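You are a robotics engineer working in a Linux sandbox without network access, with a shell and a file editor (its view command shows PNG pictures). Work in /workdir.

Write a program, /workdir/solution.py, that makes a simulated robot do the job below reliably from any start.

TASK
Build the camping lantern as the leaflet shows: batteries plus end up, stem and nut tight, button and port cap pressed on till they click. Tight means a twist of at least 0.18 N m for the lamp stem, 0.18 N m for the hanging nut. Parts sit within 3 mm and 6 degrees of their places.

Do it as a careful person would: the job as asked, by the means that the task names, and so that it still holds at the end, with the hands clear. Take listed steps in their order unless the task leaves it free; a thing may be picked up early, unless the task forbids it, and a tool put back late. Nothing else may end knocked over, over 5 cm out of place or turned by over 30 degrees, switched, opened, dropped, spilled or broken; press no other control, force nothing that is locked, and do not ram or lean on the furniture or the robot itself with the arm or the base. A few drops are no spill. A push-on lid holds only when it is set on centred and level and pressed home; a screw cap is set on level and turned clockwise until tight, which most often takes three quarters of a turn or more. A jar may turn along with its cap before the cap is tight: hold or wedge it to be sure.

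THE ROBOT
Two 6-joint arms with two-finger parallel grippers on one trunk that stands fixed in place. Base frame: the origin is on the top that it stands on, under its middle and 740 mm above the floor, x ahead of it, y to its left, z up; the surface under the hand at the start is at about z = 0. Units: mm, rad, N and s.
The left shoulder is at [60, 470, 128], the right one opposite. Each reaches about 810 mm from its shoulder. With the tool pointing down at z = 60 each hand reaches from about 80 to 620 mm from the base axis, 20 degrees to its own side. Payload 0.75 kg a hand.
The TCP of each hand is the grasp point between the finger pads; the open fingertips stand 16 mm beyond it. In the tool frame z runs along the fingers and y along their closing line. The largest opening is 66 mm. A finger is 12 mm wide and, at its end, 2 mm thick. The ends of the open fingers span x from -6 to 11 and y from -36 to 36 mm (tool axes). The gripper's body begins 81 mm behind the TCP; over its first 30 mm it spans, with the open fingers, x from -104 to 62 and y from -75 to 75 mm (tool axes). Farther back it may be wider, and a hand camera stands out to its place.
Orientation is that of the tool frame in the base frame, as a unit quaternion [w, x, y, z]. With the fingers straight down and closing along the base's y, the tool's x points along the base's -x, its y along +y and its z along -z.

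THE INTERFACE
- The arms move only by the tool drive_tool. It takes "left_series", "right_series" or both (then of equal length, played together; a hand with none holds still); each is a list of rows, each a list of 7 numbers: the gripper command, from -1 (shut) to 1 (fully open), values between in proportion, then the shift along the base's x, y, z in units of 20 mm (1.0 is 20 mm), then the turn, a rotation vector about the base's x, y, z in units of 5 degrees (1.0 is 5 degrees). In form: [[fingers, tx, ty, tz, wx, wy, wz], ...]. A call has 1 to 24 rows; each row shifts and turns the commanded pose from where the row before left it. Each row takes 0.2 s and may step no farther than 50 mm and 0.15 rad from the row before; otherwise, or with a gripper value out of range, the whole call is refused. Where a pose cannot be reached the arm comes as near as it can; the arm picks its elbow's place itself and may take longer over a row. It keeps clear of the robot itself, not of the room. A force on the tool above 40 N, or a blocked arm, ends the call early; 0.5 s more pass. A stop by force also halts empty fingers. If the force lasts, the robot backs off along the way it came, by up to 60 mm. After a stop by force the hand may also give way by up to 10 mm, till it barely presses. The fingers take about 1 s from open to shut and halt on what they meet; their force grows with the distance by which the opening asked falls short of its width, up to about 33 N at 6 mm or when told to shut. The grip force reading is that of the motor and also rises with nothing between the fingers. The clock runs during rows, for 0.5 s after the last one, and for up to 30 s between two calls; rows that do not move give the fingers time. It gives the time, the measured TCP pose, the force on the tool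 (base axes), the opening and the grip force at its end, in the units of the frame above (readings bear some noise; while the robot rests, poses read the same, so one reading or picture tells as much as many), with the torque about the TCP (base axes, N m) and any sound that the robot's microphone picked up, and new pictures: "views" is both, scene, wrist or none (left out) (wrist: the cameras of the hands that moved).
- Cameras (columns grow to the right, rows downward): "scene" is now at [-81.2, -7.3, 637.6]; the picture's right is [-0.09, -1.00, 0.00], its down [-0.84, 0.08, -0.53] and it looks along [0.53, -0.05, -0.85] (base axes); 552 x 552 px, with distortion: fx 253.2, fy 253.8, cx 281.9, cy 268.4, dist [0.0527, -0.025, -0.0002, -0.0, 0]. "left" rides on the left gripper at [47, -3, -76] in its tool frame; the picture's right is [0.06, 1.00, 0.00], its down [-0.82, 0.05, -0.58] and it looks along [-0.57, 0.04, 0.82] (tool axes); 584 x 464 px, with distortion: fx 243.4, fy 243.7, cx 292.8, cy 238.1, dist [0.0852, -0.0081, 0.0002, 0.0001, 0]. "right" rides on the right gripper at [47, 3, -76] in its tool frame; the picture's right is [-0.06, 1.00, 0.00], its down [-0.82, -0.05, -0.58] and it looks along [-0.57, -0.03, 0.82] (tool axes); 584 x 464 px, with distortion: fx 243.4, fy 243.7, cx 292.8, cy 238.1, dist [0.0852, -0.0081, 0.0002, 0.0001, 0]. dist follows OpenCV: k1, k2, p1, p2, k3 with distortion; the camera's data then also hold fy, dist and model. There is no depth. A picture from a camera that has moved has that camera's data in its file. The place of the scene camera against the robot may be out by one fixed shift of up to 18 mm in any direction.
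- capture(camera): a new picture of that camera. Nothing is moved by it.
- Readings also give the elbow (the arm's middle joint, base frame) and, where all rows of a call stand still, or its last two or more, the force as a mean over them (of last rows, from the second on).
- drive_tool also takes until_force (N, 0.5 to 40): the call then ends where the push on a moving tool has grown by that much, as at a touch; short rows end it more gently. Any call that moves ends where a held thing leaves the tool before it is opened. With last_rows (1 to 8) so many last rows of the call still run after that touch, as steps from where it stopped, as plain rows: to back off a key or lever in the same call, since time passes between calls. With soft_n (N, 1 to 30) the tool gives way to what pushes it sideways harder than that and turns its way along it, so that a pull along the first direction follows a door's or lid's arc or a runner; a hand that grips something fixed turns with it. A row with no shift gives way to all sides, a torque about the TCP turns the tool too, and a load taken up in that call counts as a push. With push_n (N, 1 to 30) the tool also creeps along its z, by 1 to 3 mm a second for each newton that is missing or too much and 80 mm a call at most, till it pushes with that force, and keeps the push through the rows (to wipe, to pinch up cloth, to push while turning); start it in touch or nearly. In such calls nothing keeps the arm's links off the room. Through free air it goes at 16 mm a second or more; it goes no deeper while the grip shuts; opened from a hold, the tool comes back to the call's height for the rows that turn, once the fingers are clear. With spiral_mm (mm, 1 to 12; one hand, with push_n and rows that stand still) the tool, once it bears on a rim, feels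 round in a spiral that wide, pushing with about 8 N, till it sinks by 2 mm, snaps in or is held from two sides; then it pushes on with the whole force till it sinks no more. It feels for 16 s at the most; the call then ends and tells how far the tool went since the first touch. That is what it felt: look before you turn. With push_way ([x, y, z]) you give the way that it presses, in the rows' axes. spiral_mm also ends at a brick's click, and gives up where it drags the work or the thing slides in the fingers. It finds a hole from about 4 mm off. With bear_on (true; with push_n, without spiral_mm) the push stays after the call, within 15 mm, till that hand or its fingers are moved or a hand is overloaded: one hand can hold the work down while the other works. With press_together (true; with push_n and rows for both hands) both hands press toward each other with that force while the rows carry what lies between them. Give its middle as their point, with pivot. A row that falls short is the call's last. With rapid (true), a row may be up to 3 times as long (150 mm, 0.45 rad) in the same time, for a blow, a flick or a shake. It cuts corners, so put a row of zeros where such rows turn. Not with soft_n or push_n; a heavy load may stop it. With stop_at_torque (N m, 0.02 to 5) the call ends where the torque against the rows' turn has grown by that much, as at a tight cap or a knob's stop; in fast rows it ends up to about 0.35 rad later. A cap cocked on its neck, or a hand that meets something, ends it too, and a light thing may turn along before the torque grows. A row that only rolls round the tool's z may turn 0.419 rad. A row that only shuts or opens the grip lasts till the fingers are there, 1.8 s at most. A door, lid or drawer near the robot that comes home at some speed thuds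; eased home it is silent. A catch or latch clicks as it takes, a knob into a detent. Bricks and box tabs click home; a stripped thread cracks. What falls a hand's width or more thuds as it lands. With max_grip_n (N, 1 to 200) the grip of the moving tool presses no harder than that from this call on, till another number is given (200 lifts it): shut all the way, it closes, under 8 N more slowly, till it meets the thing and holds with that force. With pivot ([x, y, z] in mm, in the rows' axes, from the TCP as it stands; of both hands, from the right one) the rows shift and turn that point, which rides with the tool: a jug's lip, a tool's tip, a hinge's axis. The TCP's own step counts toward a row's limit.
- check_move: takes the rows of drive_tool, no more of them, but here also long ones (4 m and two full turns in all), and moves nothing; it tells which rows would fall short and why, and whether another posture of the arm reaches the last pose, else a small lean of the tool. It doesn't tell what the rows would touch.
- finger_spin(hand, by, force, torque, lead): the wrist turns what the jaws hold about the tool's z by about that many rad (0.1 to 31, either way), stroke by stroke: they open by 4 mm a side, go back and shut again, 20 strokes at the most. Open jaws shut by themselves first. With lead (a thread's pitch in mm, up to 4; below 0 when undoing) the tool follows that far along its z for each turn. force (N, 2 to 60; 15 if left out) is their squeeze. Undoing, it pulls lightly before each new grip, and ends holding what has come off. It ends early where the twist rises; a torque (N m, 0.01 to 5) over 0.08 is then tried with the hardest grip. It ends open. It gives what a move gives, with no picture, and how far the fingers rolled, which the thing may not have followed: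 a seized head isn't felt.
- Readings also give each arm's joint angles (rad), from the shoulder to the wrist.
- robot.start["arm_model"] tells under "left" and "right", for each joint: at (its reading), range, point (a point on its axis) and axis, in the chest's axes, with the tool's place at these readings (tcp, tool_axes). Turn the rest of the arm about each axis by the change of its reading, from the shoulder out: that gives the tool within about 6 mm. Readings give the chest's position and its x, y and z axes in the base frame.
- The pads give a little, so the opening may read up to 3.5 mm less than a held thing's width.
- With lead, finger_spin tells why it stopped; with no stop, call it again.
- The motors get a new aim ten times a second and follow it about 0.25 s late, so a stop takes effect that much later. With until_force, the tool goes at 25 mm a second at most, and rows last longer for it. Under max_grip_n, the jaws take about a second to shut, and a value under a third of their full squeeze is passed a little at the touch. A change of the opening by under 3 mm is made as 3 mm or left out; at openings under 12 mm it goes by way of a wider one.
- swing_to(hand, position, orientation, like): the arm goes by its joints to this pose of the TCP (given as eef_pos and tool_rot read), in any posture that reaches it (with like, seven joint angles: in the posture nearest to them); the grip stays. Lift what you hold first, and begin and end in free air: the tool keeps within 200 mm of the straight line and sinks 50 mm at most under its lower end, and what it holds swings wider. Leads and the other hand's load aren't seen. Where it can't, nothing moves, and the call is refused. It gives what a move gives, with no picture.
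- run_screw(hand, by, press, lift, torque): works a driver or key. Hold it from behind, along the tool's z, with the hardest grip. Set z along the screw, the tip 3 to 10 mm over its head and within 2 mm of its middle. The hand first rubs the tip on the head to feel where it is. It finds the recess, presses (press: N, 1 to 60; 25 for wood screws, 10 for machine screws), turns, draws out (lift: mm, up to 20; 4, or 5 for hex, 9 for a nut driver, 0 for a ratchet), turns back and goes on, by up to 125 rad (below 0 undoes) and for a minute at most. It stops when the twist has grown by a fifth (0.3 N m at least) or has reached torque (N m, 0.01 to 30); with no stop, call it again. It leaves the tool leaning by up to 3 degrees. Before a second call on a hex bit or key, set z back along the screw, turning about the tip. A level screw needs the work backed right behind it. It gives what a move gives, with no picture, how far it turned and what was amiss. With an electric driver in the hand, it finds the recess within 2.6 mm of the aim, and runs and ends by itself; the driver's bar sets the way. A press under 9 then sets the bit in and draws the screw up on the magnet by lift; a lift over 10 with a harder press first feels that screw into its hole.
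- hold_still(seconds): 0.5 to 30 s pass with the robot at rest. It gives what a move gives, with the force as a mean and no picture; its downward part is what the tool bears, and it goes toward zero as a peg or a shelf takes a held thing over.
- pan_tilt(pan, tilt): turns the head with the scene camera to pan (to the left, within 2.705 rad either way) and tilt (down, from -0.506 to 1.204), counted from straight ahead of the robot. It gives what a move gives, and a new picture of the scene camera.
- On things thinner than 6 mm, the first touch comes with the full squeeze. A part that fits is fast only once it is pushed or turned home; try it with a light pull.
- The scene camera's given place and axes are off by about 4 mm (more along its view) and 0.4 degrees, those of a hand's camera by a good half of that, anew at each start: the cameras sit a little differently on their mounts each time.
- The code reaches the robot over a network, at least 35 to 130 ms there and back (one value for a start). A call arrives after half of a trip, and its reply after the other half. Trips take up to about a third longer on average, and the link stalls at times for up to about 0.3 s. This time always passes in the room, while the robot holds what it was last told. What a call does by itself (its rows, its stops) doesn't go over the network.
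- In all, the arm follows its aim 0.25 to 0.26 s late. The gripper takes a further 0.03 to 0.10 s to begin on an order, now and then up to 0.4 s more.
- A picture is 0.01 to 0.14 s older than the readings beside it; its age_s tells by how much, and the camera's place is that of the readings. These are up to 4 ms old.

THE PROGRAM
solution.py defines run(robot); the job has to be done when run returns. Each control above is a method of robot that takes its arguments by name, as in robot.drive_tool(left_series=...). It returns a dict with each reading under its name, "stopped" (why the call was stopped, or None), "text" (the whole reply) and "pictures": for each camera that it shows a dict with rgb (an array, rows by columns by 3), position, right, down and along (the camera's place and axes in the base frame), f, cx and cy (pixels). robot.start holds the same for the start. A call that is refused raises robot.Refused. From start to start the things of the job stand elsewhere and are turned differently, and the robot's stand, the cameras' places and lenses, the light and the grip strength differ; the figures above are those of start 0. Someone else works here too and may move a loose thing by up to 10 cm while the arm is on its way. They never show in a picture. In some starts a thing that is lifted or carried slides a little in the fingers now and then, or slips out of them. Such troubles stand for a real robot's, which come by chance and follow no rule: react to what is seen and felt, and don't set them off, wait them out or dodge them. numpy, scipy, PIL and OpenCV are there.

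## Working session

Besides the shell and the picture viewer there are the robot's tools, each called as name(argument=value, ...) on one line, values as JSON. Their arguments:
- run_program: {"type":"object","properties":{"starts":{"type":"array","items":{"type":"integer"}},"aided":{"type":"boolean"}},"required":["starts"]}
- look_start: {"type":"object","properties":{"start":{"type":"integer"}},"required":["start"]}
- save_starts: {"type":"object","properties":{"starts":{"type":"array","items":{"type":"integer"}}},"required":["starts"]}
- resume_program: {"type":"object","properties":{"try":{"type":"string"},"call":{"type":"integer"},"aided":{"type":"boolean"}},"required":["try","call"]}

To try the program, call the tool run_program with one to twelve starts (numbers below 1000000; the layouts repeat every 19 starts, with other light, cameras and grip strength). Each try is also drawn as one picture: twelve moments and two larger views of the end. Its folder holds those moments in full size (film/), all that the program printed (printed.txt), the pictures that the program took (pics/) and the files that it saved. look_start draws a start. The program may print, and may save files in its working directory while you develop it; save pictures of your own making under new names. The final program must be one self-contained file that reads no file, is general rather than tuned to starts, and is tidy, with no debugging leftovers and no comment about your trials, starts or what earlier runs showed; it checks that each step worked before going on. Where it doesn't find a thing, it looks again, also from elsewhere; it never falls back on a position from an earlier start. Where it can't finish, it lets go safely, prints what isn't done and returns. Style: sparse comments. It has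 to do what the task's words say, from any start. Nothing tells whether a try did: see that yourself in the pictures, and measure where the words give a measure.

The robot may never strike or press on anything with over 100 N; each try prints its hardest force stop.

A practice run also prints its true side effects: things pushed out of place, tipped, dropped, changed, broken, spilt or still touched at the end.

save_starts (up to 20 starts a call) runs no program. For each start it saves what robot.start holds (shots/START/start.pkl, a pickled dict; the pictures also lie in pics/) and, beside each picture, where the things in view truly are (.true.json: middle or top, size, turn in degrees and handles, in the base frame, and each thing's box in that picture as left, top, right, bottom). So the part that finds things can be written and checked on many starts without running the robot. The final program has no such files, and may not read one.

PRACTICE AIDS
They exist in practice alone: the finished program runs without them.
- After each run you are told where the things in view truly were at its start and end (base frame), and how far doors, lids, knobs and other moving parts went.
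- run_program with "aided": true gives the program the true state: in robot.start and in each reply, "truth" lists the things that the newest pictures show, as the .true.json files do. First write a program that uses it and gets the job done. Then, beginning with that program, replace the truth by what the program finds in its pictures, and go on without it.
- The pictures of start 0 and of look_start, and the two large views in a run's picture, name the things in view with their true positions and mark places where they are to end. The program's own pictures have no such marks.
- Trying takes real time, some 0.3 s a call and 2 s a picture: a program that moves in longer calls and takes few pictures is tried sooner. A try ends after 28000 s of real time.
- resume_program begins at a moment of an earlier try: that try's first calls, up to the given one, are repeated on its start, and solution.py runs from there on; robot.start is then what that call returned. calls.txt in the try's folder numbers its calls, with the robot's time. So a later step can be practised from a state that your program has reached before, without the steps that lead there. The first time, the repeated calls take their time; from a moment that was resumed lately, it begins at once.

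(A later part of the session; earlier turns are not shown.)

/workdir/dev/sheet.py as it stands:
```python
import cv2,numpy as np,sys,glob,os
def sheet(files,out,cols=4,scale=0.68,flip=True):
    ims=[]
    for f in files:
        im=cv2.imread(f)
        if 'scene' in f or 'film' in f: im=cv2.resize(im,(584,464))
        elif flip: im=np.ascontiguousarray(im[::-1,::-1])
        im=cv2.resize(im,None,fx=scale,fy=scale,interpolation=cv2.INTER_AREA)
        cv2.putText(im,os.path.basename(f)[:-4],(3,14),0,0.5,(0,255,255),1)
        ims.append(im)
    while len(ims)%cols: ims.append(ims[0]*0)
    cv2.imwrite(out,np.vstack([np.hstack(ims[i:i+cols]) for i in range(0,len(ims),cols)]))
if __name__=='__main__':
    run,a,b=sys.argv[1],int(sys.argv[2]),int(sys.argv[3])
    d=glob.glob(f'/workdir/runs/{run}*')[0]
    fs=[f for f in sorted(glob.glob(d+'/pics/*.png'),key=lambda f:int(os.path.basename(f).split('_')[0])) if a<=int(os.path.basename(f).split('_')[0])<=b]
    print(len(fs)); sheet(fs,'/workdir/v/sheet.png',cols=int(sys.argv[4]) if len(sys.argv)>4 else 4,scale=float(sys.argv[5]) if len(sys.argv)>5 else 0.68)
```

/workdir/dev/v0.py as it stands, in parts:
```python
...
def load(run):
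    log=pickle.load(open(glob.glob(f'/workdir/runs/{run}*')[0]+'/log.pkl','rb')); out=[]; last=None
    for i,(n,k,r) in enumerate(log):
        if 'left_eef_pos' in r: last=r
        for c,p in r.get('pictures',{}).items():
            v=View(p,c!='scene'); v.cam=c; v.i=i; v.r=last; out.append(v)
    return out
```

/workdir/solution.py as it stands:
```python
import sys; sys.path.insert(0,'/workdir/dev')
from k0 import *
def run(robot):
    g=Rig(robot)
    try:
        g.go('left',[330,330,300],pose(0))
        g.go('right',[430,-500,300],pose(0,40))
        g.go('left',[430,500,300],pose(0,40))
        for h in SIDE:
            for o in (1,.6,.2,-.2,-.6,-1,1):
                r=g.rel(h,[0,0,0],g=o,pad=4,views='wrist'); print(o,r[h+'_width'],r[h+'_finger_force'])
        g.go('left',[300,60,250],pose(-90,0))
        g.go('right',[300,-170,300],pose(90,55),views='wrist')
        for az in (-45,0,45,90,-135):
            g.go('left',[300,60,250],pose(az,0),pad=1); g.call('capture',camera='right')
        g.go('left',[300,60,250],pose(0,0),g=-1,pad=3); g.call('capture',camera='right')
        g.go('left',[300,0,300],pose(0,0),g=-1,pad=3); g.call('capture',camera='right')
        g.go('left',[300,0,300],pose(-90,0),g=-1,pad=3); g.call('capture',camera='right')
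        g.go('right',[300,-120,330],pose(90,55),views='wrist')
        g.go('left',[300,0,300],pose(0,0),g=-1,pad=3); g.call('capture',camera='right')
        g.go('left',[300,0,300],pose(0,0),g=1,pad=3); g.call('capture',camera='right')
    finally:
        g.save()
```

View /workdir/start0/pics/000_scene.png

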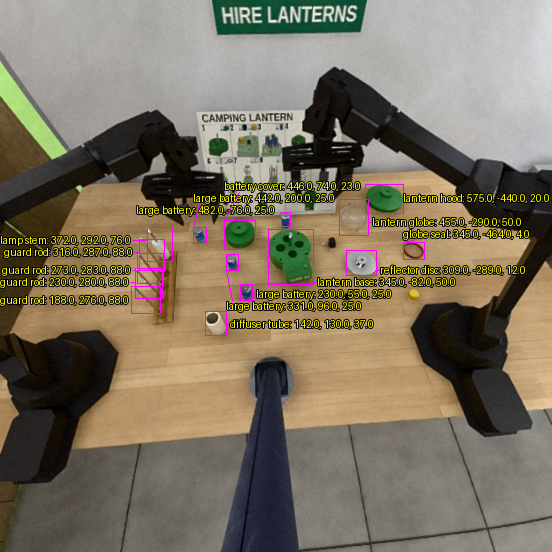

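View /workdir/v/l003.png

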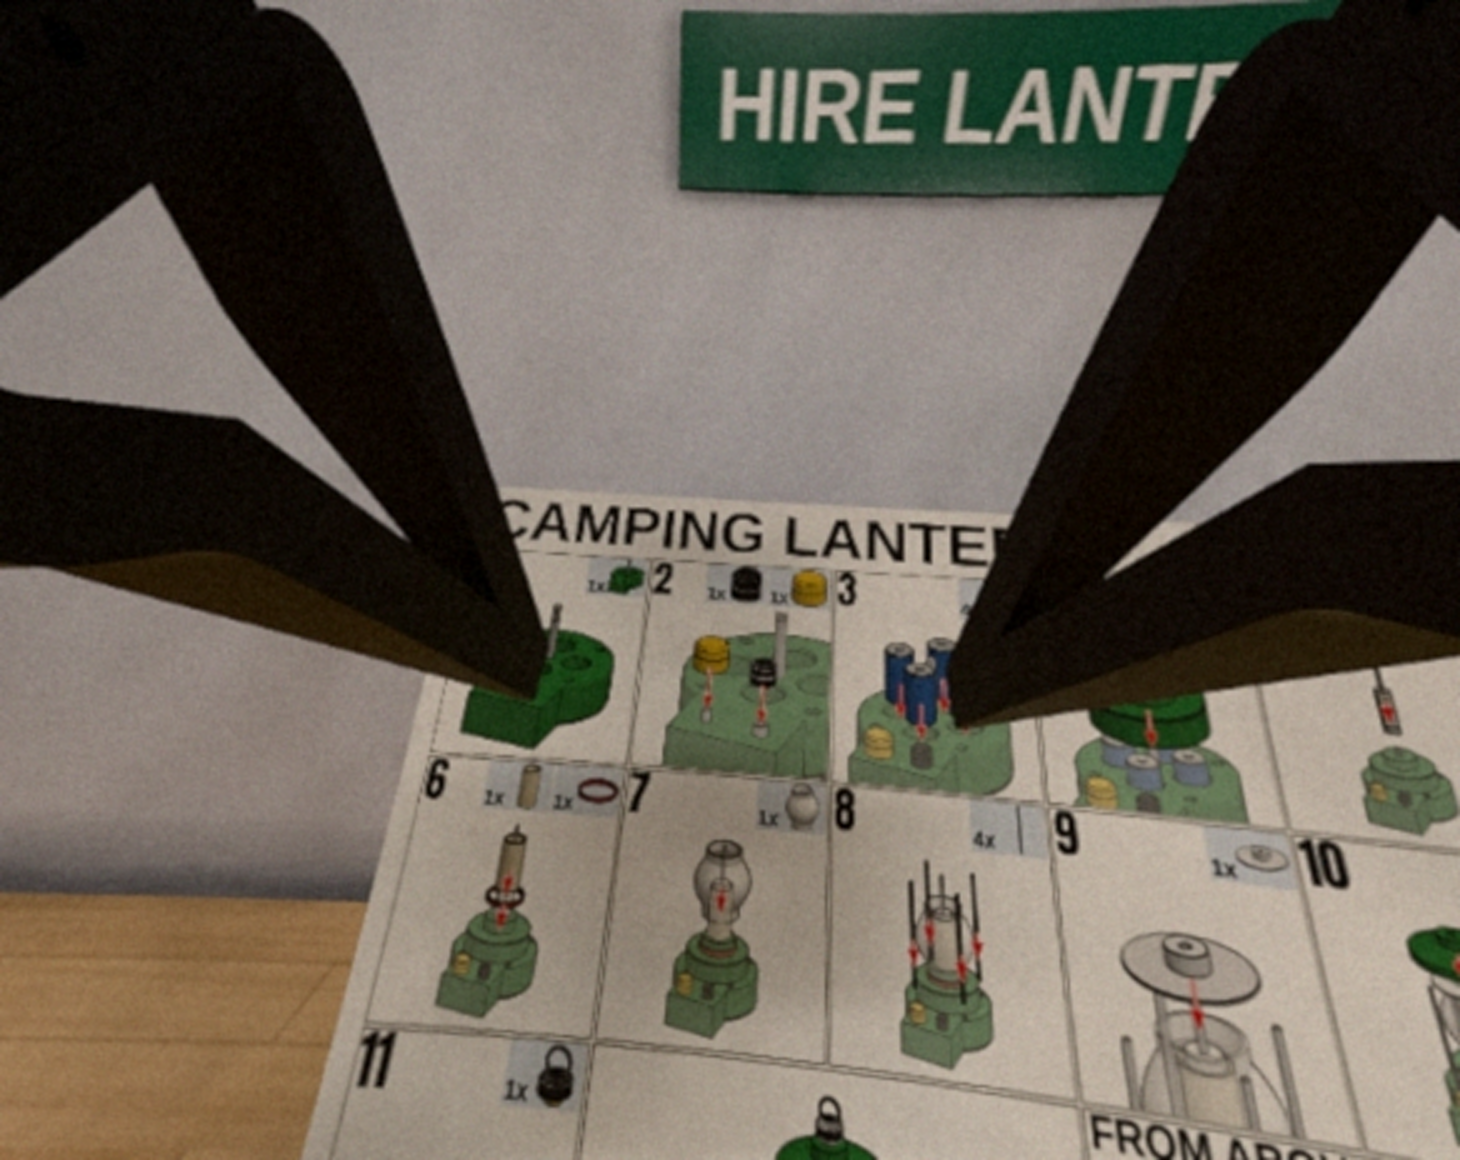

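```bash
cd /workdir; ls runs/004_start0/pics | grep png | tr '\n' ' '; cat runs/004_start0/solution.py; cat shots/0/pics/000_scene.true.json | head -60
```

```text
000_left.png 000_right.png 000_scene.png 002_right.png 003_right.png 005_right.png 006_right.png 007_right.png 009_right.png 010_right.png 011_right.png 013_right.png 014_right.png 015_right.png 017_right.png 018_right.png 019_right.png 020_right.png 024_right.png 028_right.png 032_right.png 036_right.png 040_right.png 044_right.png 048_right.png 052_right.png 056_right.png 060_right.png 064_right.png 068_right.png 072_right.png 076_right.png 079_right.png 083_right.png 086_scene.png 089_left.png 093_left.png 096_left.png 100_left.png 103_left.png 107_left.png 111_left.png 114_left.png 118_left.png 121_left.png 123_scene.png import sys; sys.path.insert(0,'/workdir/dev')
from k0 import *
CAM=np.array([47.,0,-76])
def run(robot):
    g=Rig(robot)
    def view(h,tgt,az,pitch,dist,off=20,via=215):
        R=pose(az,pitch); a=np.radians(off)
        ray=R@np.array([-np.sin(a),0,np.cos(a)])
        p=np.array(tgt)-ray*dist-R@CAM
        q=ik(h,p,R)
        if q is None or abs(q[6])>2.95 or q[5]>2.15: print('skip',h,tgt,az,pitch,q); return
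        if via and np.linalg.norm((p-g.p(h))[:2])>25:
            if g.p(h)[2]<via-20: g.go(h,[*g.p(h)[:2],via])
            g.go(h,[*p[:2],max(via,p[2])],R)
        g.go(h,p,R,views='wrist')
    try:
        g.go('left',[300,400,260],pose(0))
        B=[325+0,-82,40]; B=[364,-78,40]
        for az in (0,50,100,140,-40,-80):
            view('right',B,az,0,180,off=12,via=0)
        for az in (0,50,100,140,-40):
            view('right',B,az,25,200,off=18,via=0)
        view('right',[345,-82,40],10,45,170,off=25,via=0)
        view('right',[300,-90,45],10,45,130,off=25,via=0)
        view('right',[300,-90,45],10,0,130,off=18,via=0)
        view('right',[300,-90,45],60,0,130,off=18,via=0)
        view('right',[309,-289,12],0,0,130,off=15)
        view('right',[309,-289,12],-20,40,130,off=25)
        view('right',[345,-464,4],0,0,120,off=15)
        view('right',[345,-464,4],0,35,120,off=25)
        view('right',[455,-290,50],30,0,190,off=12)
        view('right',[455,-290,50],30,45,170,off=25)
        view('right',[455,-290,50],80,45,170,off=25)
        view('right',[575,-440,20],0,0,190,off=18)
        view('right',[575,-440,20],0,45,170,off=25)
        view('right',[225,-410,5],20,0,120,off=15)
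        view('right',[225,-410,5],20,30,120,off=22)
        view('right',[215,-240,5],40,0,120,off=15)
        view('right',[215,-240,5],40,35,120,off=22)
        view('right',[385,-195,15],60,0,140,off=15)
        view('right',[385,-195,15],10,20,140,off=20)
        view('right',[385,-195,15],120,20,140,off=20)
        g.go('right',[*g.p('right')[:2],260])
        g.go('right',[300,-400,260],pose(0),views='scene')
        g.go('left',[330,150,260],pose(-40))
        view('left',[446,74,23],-40,0,170,off=15)
        view('left',[446,74,23],-40,40,150,off=25)
        view('left',[331,96,25],-40,0,130,off=15)
        view('left',[331,96,25],-60,40,120,off=25)
        view('left',[142,130,37],-70,0,170,off=15)
        view('left',[142,130,37],-70,45,140,off=25)
        g.go('left',[*g.p('left')[:2],260])
        view('left',[372,292,100],-30,0,200,off=15,via=260)
        view('left',[372,292,80],-90,45,150,off=28,via=260)
        view('left',[260,282,80],-90,45,190,off=28,via=260)
        view('left',[260,282,100],-80,0,230,off=15,via=260)
        g.go('left',[*g.p('left')[:2],260])
        g.go('left',[300,400,260],pose(0),views='scene')
    finally:
        g.save()
{"time_s": 0.0, "things": [{"name": "lantern base", "centre": [345.0, -82.0, 50.0], "size": [128.0, 168.0, 100.0], "yaw": -79.0, "tilt": 0, "foot_top_z": [0.0, 100.0], "box": [268, 229, 313, 284]}, {"name": "large battery", "centre": [230.0, 55.0, 25.0], "size": [26.0, 26.0, 50.0], "yaw": -58.0, "tilt": 0, "foot_top_z": [0.0, 51.0], "box": [240, 284, 252, 300]}, {"name": "guard rod", "centre": [188.0, 276.0, 88.0], "size": [6.0, 6.0, 160.0], "yaw": -85.0, "tilt": 0, "foot_top_z": [8.0, 168.0], "box": [131, 286, 160, 313]}, {"name": "large battery", "centre": [482.0, -76.0, 25.0], "size": [26.0, 26.0, 50.0], "yaw":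 81.0, "tilt": 0, "foot_top_z": [0.0, 51.0], "box": [281, 212, 290, 229]}, {"name": "guard rod", "centre": [230.0, 280.0, 88.0], "size": [6.0, 6.0, 160.0], "yaw": -85.0, "tilt": 0, "foot_top_z": [8.0, 168.0], "box": [135, 268, 162, 298]}, {"name": "large battery", "centre": [442.0, 200.0, 25.0], "size": [26.0, 26.0, 50.0], "yaw": 167.0, "tilt": 0, "foot_top_z": [0.0, 51.0], "box": [193, 227, 206, 243]}, {"name": "guard rod", "centre": [273.0, 283.0, 88.0], "size": [6.0, 6.0, 160.0], "yaw": -85.0, "tilt": 0, "foot_top_z": [8.0, 168.0], "box": [137, 253, 163, 283]}, {"name": "large battery", "centre": [331.0, 96.0, 25.0], "size": [26.0, 26.0, 50.0], "yaw": -145.0, "tilt": 0, "foot_top_z": [0.0, 51.0], "box": [226, 254, 238, 270]}, {"name": "guard rod", "centre": [316.0, 287.0, 88.0], "size": [6.0, 6.0, 160.0], "yaw": -85.0, "tilt": 0, "foot_top_z": [8.0, 168.0], "box": [139, 239, 164, 270]}, {"name": "battery cover", "centre": [446.0, 74.0, 23.0], "size": [96.0, 96.0, 46.0], "yaw": -88.0, "tilt": 0, "foot_top_z": [0.0, 46.0], "box": [224, 220, 255, 249]}, {"name": "diffuser tube", "centre": [142.0, 130.0, 37.0], "size": [36.0, 36.0, 74.0], "yaw": -80.0, "tilt": 0, "foot_top_z": [0.0, 74.0], "box": [205, 311, 226, 335]}, {"name": "globe seal", "centre": [345.0, -464.0, 4.0], "size": [60.0, 60.0, 8.0], "yaw": 83.0, "tilt": 0, "foot_top_z": [0.0, 8.0], "box": [403, 242, 424, 259]}, {"name": "lantern globe", "centre": [455.0, -290.0, 50.0], "size": [87.0, 87.0, 100.0], "yaw": -91.0, "tilt": 0, "foot_top_z": [0.0, 100.0], "box": [339, 199, 368, 235]}, {"name": "reflector disc", "centre": [309.0, -289.0, 12.0], "size": [90.0, 90.0, 24.0], "yaw": -91.0, "tilt": 0, "foot_top_z": [0.0, 24.0], "box": [346, 250, 376, 275]}, {"name": "lantern hood", "centre": [575.0, -440.0, 20.0], "size":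 [128.0, 128.0, 40.0], "yaw": 113.0, "tilt": 0, "foot_top_z": [0.0, 40.0], "box": [365, 184, 403, 213]}, {"name": "lamp stem", "centre": [372.0, 292.0, 76.0], "size": [26.0, 26.0, 137.0], "yaw": -85.0, "tilt": 0, "foot_top_z": [8.0, 145.0], "box": [147, 227, 172, 261]}]}
```

View /workdir/v/l007.png

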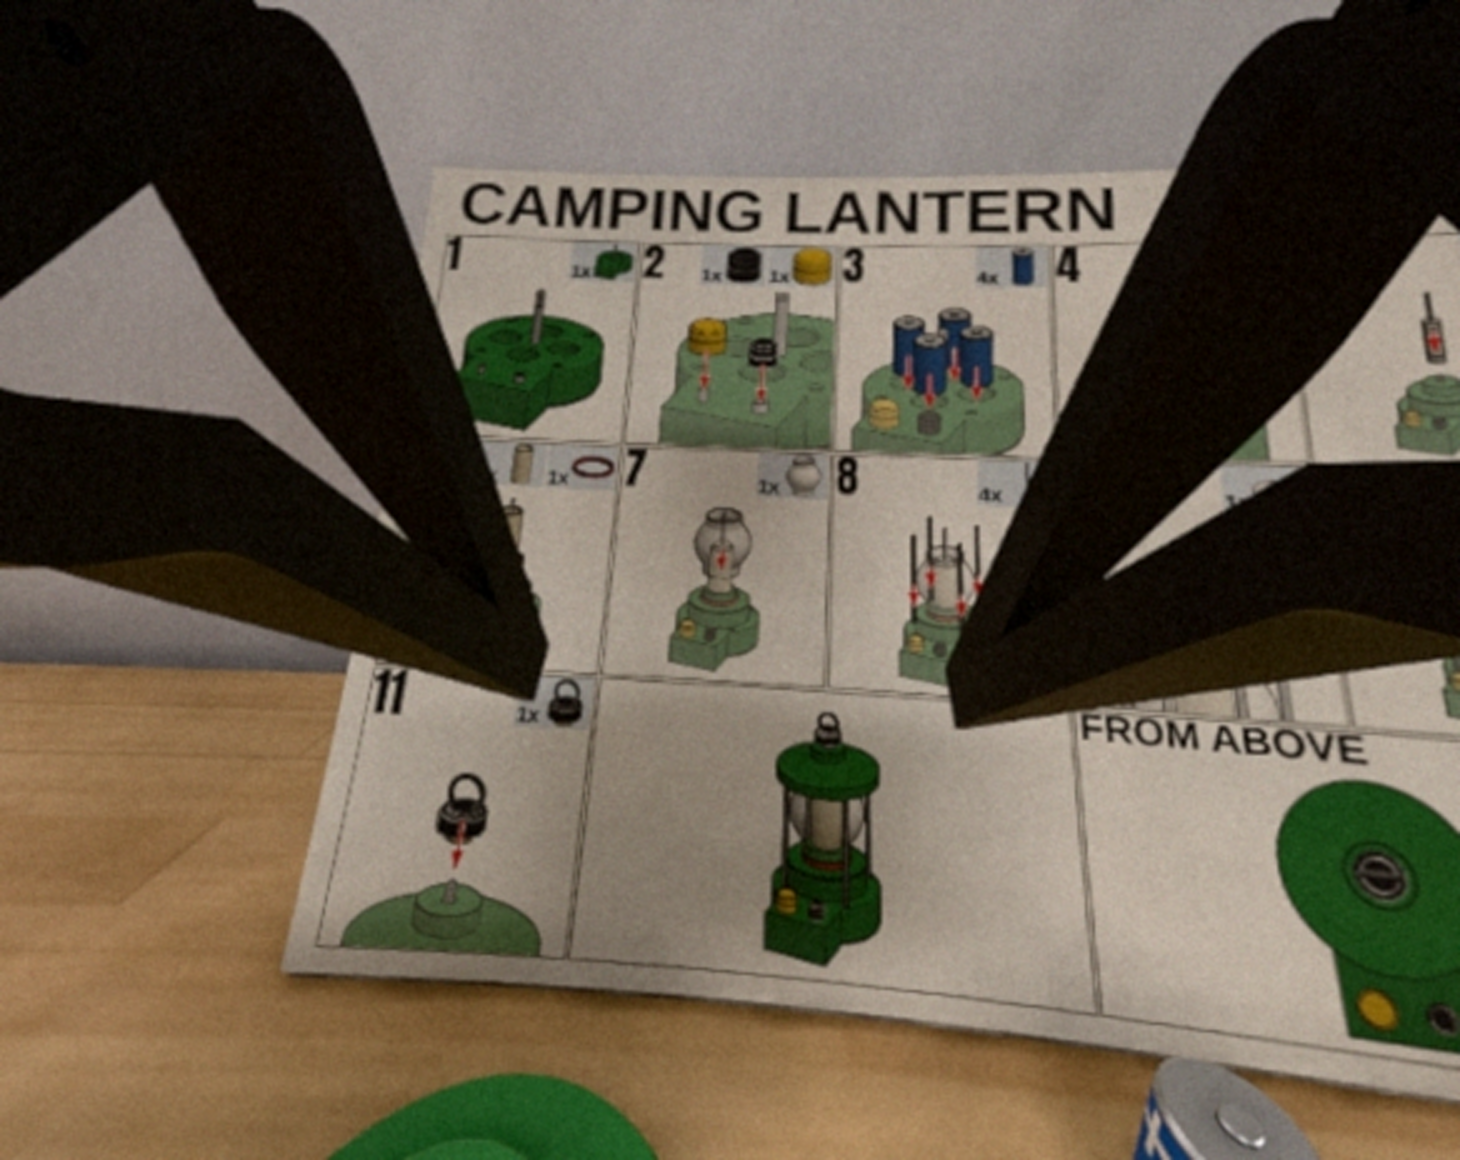

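```bash
cd /workdir; python dev/sheet.py 004 24 83 4 0.75
```

```text
16
```

View /workdir/v/sheet.png

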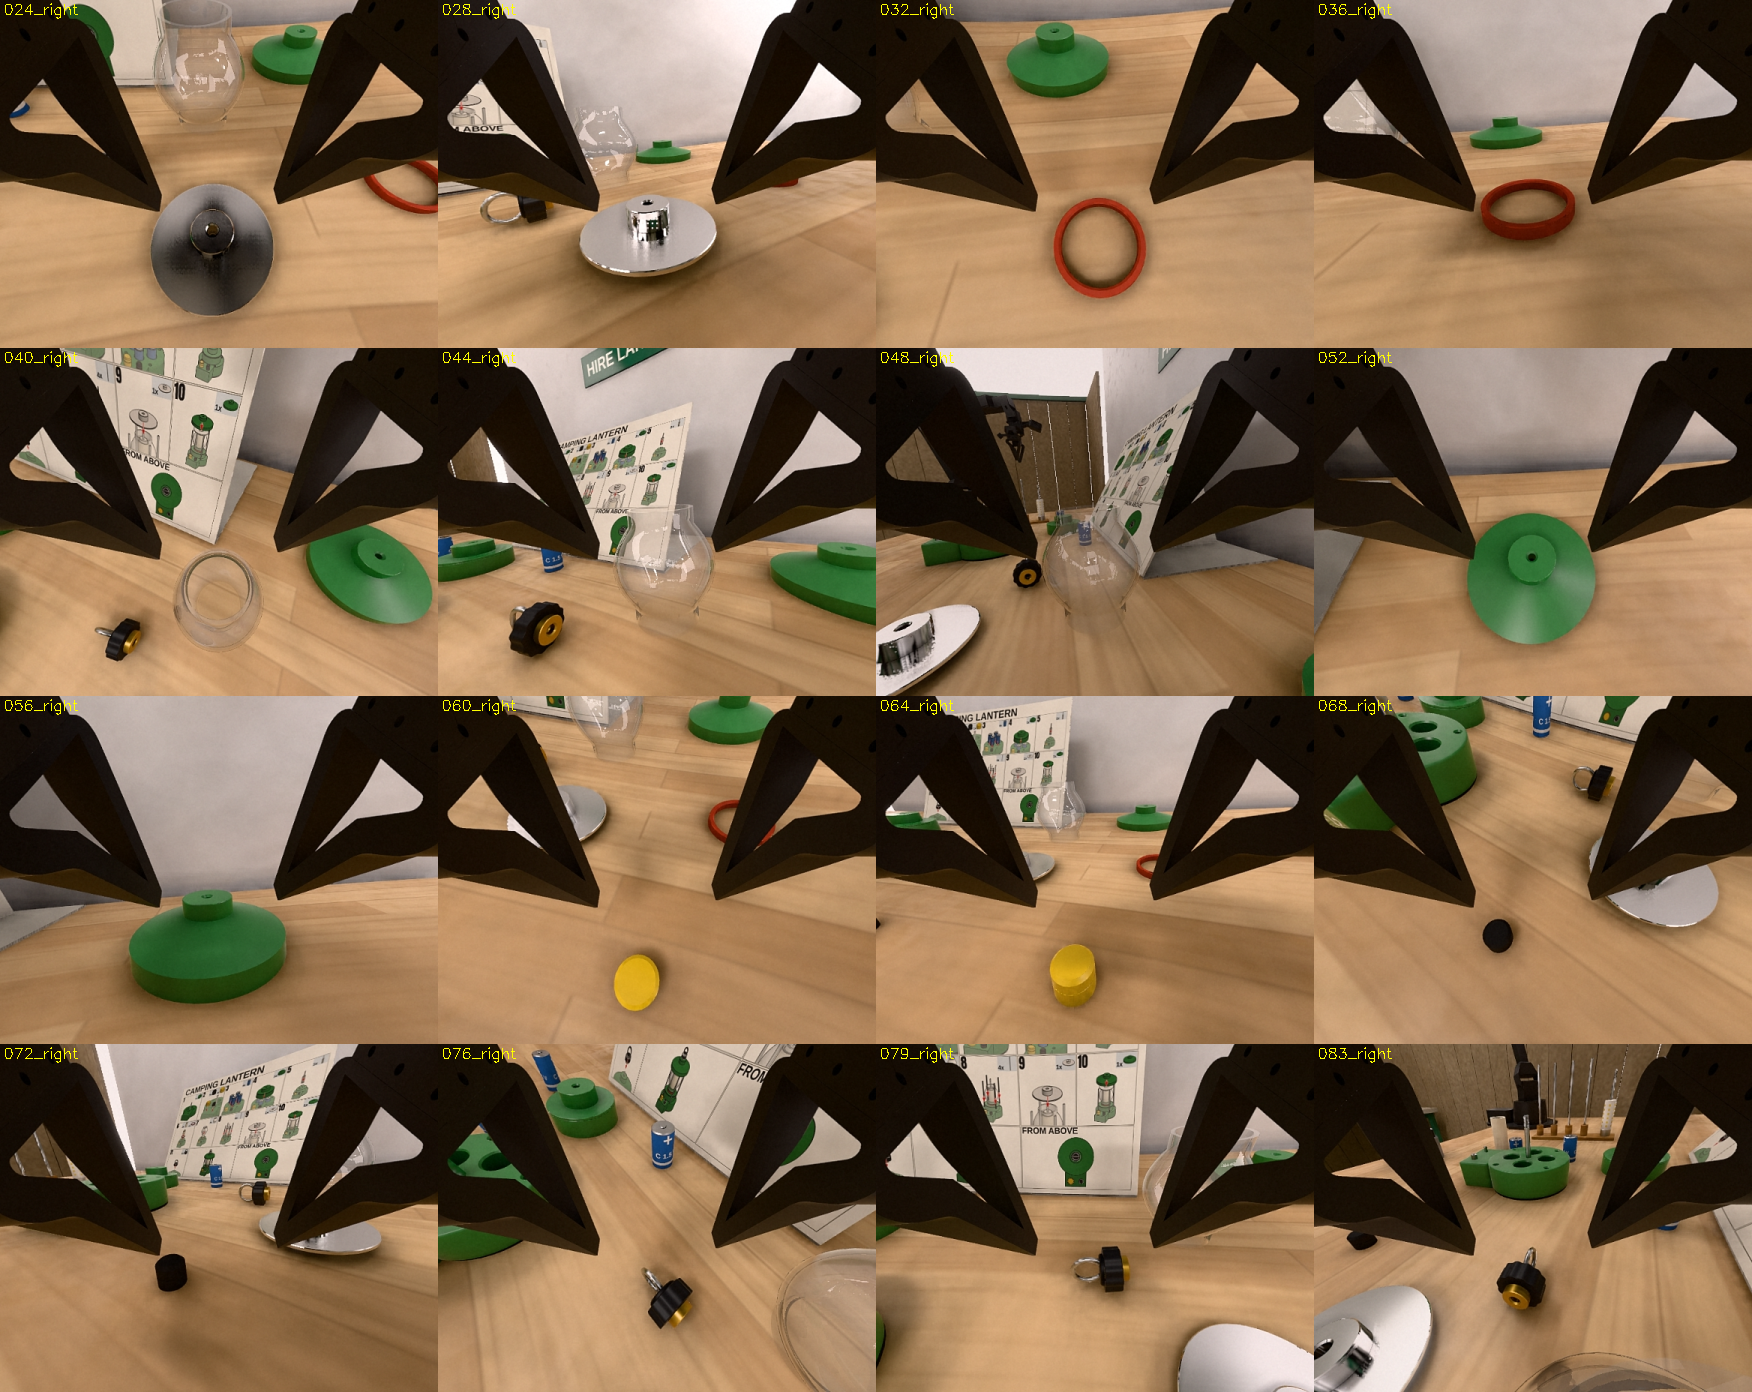

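```bash
cd /workdir; cat /tmp/rect.py; cat > /tmp/crop.py <<'E'
import cv2,numpy as np,sys,glob
def crop(f,cx,cy,h,z):
    im=cv2.imread(f)
    if 'scene' not in f: im=im[::-1,::-1]
    im=cv2.copyMakeBorder(np.ascontiguousarray(im),200,200,200,200,0)
    return cv2.resize(im[cy-h+200:cy+h+200,cx-h+200:cx+h+200],(z,z),interpolation=cv2.INTER_CUBIC)
if __name__=='__main__':
    d='/workdir/runs/004_start0/pics/'
    L=[('079_right',300,300,60),('076_right',305,340,60),('083_right',275,315,60),('044_right',135,375,60),('064_right',263,365,60),('072_right',228,305,40),('028_right',280,315,110),('036_right',285,280,80)]
    ims=[crop(d+f+'.png',x,y,h,400) for f,x,y,h in L]
    cv2.imwrite('/workdir/v/z.png',np.vstack([np.hstack(ims[:4]),np.hstack(ims[4:])]))
E
python /tmp/crop.py; python dev/sheet.py 004 89 121 4 0.75
```

```text
import sys; sys.path.insert(0,'/workdir/dev')
from v0 import *
g,res=pickle.load(open('/workdir/dev/ba004.pkl','rb'))
V={(v.i,v.cam):v for v in load('004')}
for i,h,R,t,*_ in res: V[i,h].R=R; V[i,h].t=t
def side(v,c,w,z0,z1,s,az=None,grid=10):
    d=np.array([c[0],c[1],0])-v.t; a=np.arctan2(d[1],d[0])-np.pi/2 if az is None else np.radians(az)
    u,z=np.meshgrid(np.arange(-w,w,1/s),np.arange(z1,z0,-1/s)); P=np.stack([c[0]+u*np.cos(a),c[1]+u*np.sin(a),z],-1)
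    uv=v.proj(P).astype(np.float32); im=cv2.remap((255*(v.rgb[...,::-1]/255.)**.7).astype(np.uint8),uv[...,0],uv[...,1],cv2.INTER_CUBIC); o=im.copy()
    for k in range(-300,300,grid):
        cv2.line(o,(int((k+w)*s),0),(int((k+w)*s),2000),(0,0,255) if k%50==0 else (255,128,0)); cv2.line(o,(0,int((z1-k)*s)),(2000,int((z1-k)*s)),(0,0,255) if k%50==0 else (255,128,0))
    return cv2.addWeighted(im,.7,o,.3,0)
if __name__=='__main__':
    a=side(V[90,'left'],(372,292),40,-10,170,5,az=185); b=side(V[93,'left'],(252,281.7),125,-10,170,5,az=185)
    c=[side(V[34,'right'],(455,-290),55,-10,110,5),side(V[37,'right'],(455,-290),55,-10,110,5),side(V[22,'right'],(455,-290),55,-10,110,5)]
    cv2.imwrite('/workdir/v/z.png',np.vstack([np.hstack([a,b]),np.hstack(c)]))
10
```

View /workdir/v/z.png

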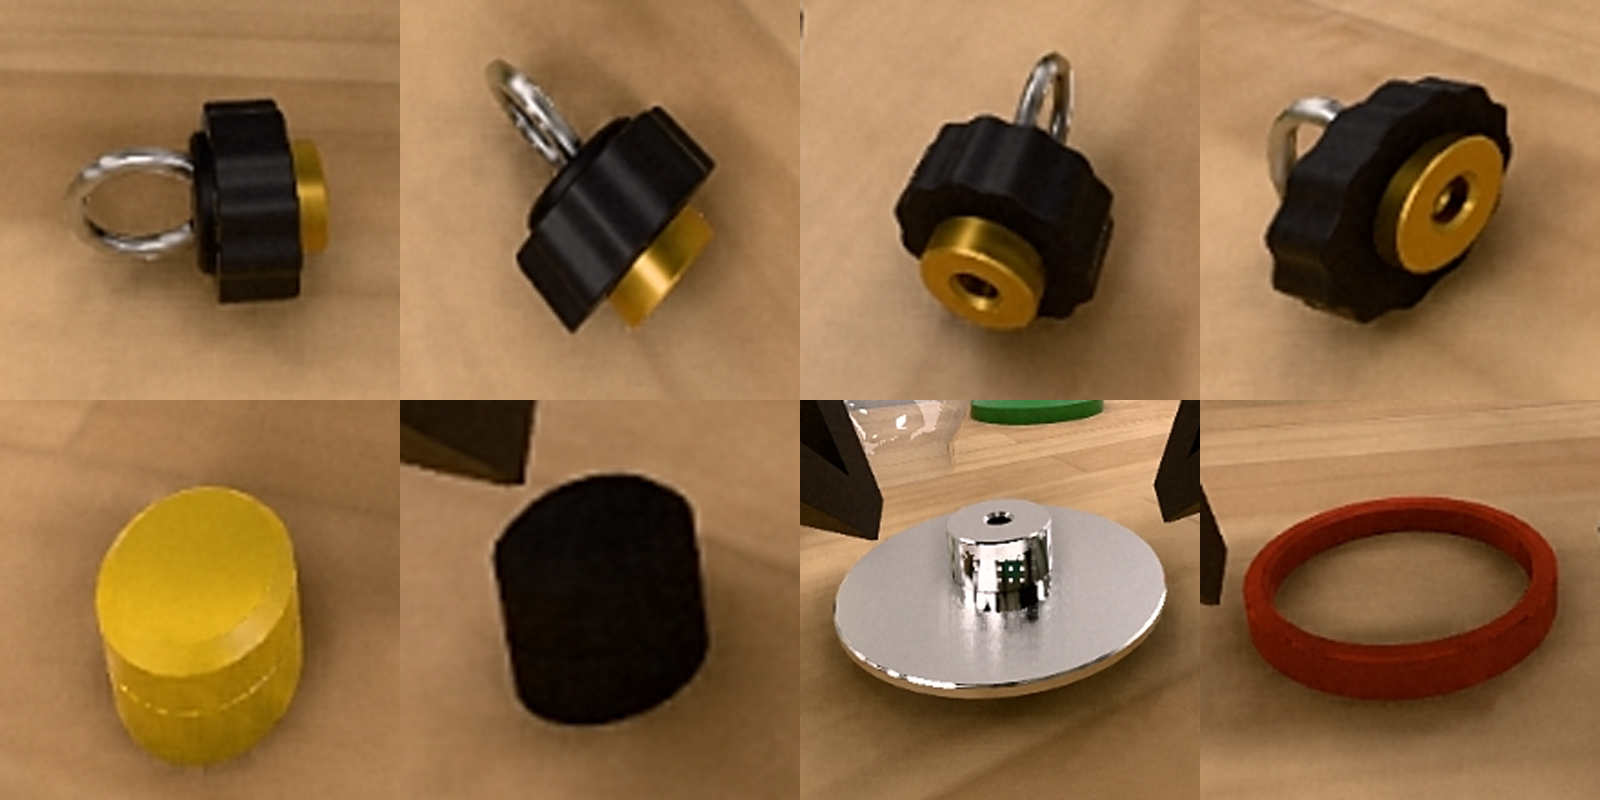

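View /workdir/v/sheet.png

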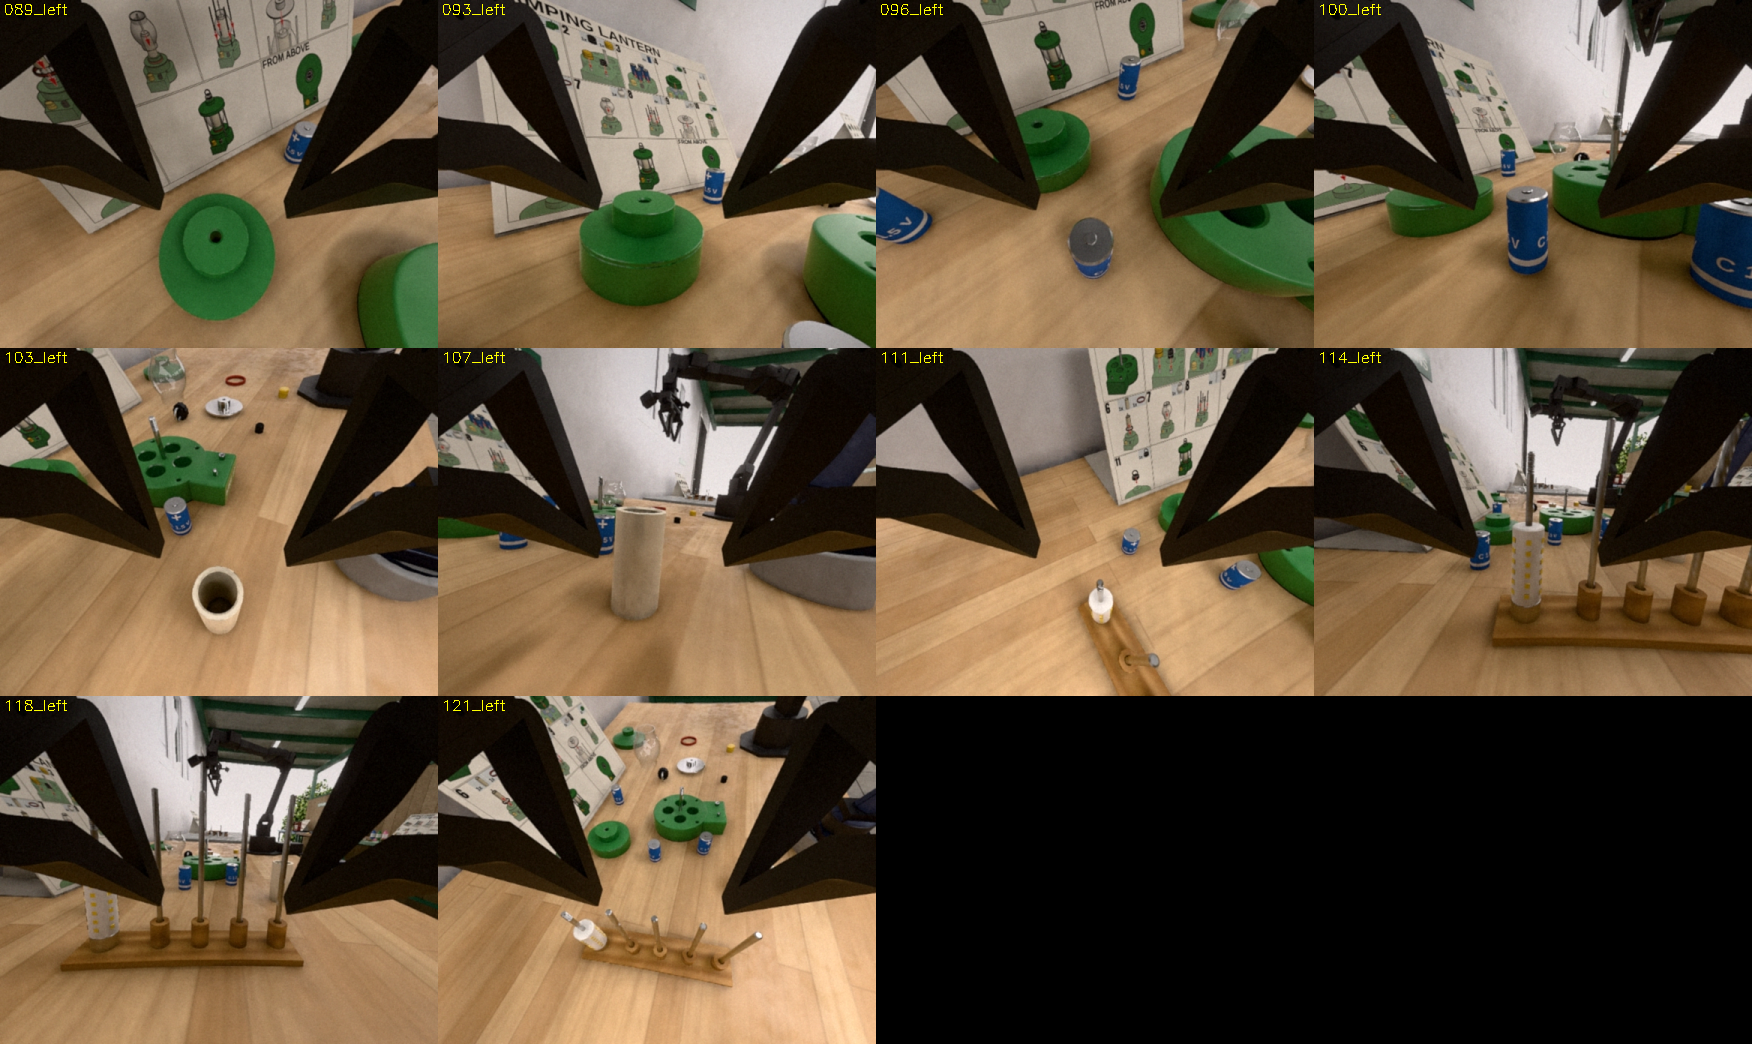

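```bash
cd /workdir; cat > /tmp/s.py <<'E'
import cv2,numpy as np
ims=[]
for s in range(1,13):
    im=cv2.imread(f'/workdir/shots/{s}/pics/000_scene.png')[130:420,50:510]
    im=cv2.resize(im,None,fx=1.3,fy=1.3,interpolation=cv2.INTER_CUBIC); cv2.putText(im,str(s),(3,14),0,0.5,(0,255,255),1); ims.append(im)
cv2.imwrite('/workdir/v/z.png',np.vstack([np.hstack(ims[i:i+3]) for i in range(0,12,3)]))
E
python /tmp/s.py; python - <<'E'
import json,numpy as np
for s in range(19):
    T={}
    for c in('scene','left','right'):
        for t in json.load(open(f'/workdir/shots/{s}/pics/000_{c}.true.json'))['things']: T[t['name'],tuple(t['centre'])]=t
    o=[]
    for (n,c),t in T.items():
        d=min(np.hypot(c[0]-60,c[1]-470),np.hypot(c[0]-60,c[1]+470))
        if d>560 or d<260: o.append((n.split()[-1],int(c[0]),int(c[1]),int(d)))
    print(s,len(T),o)
E
```

```text
0 16 [('rod', 188, 276, 232), ('battery', 482, -76, 577), ('rod', 230, 280, 254)]
1 16 [('tube', 106, 257, 217), ('globe', 572, -185, 585)]
2 16 [('battery', 58, 258, 212), ('tube', 181, 322, 191), ('disc', 223, -376, 188)]
3 16 [('battery', 505, -87, 587), ('tube', 486, 77, 579), ('disc', 192, -359, 172)]
4 16 [('rod', 228, 303, 236), ('disc', 227, -300, 238)]
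5 16 [('battery', 485, -87, 572), ('battery', 136, 250, 232)]
6 16 [('battery', 202, 263, 251), ('disc', 228, -409, 178)]
7 16 [('rod', 287, 349, 257), ('disc', 227, -499, 169)]
8 16 [('rod', 215, 266, 256), ('battery', 421, -12, 583), ('cover', 274, 403, 224), ('seal', 195, -286, 228)]
9 16 [('rod', 240, 296, 250), ('cover', 47, 226, 244), ('seal', 221, -366, 191)]
10 16 [('rod', 218, 299, 232), ('battery', 206, 371, 176), ('tube', 112, 275, 201), ('seal', 78, -239, 231)]
11 16 [('rod', 235, 314, 234), ('tube', 312, 525, 257), ('hood', 305, -424, 249)]
12 16 [('rod', 262, 421, 207), ('rod', 305, 418, 250), ('battery', 213, 551, 173)]
13 16 [('base', 411, 9, 579), ('battery', 291, 440, 232), ('tube', 121, 299, 181), ('hood', 277, -385, 233)]
14 16 [('tube', 137, 241, 241)]
15 16 [('rod', 189, 404, 144), ('rod', 232, 409, 182), ('rod', 275, 413, 222)]
16 16 [('rod', 308, 424, 252), ('battery', 226, 422, 172), ('tube', 201, 515, 148), ('globe', 262, -334, 243)]
17 16 [('battery', 151, 327, 169), ('battery', 404, 13, 572), ('seal', 170, -345, 166), ('disc', 273, -425, 217)]
18 16 [('rod', 281, 393, 234), ('tube', 152, 294, 198), ('globe', 244, -397, 197)]
```

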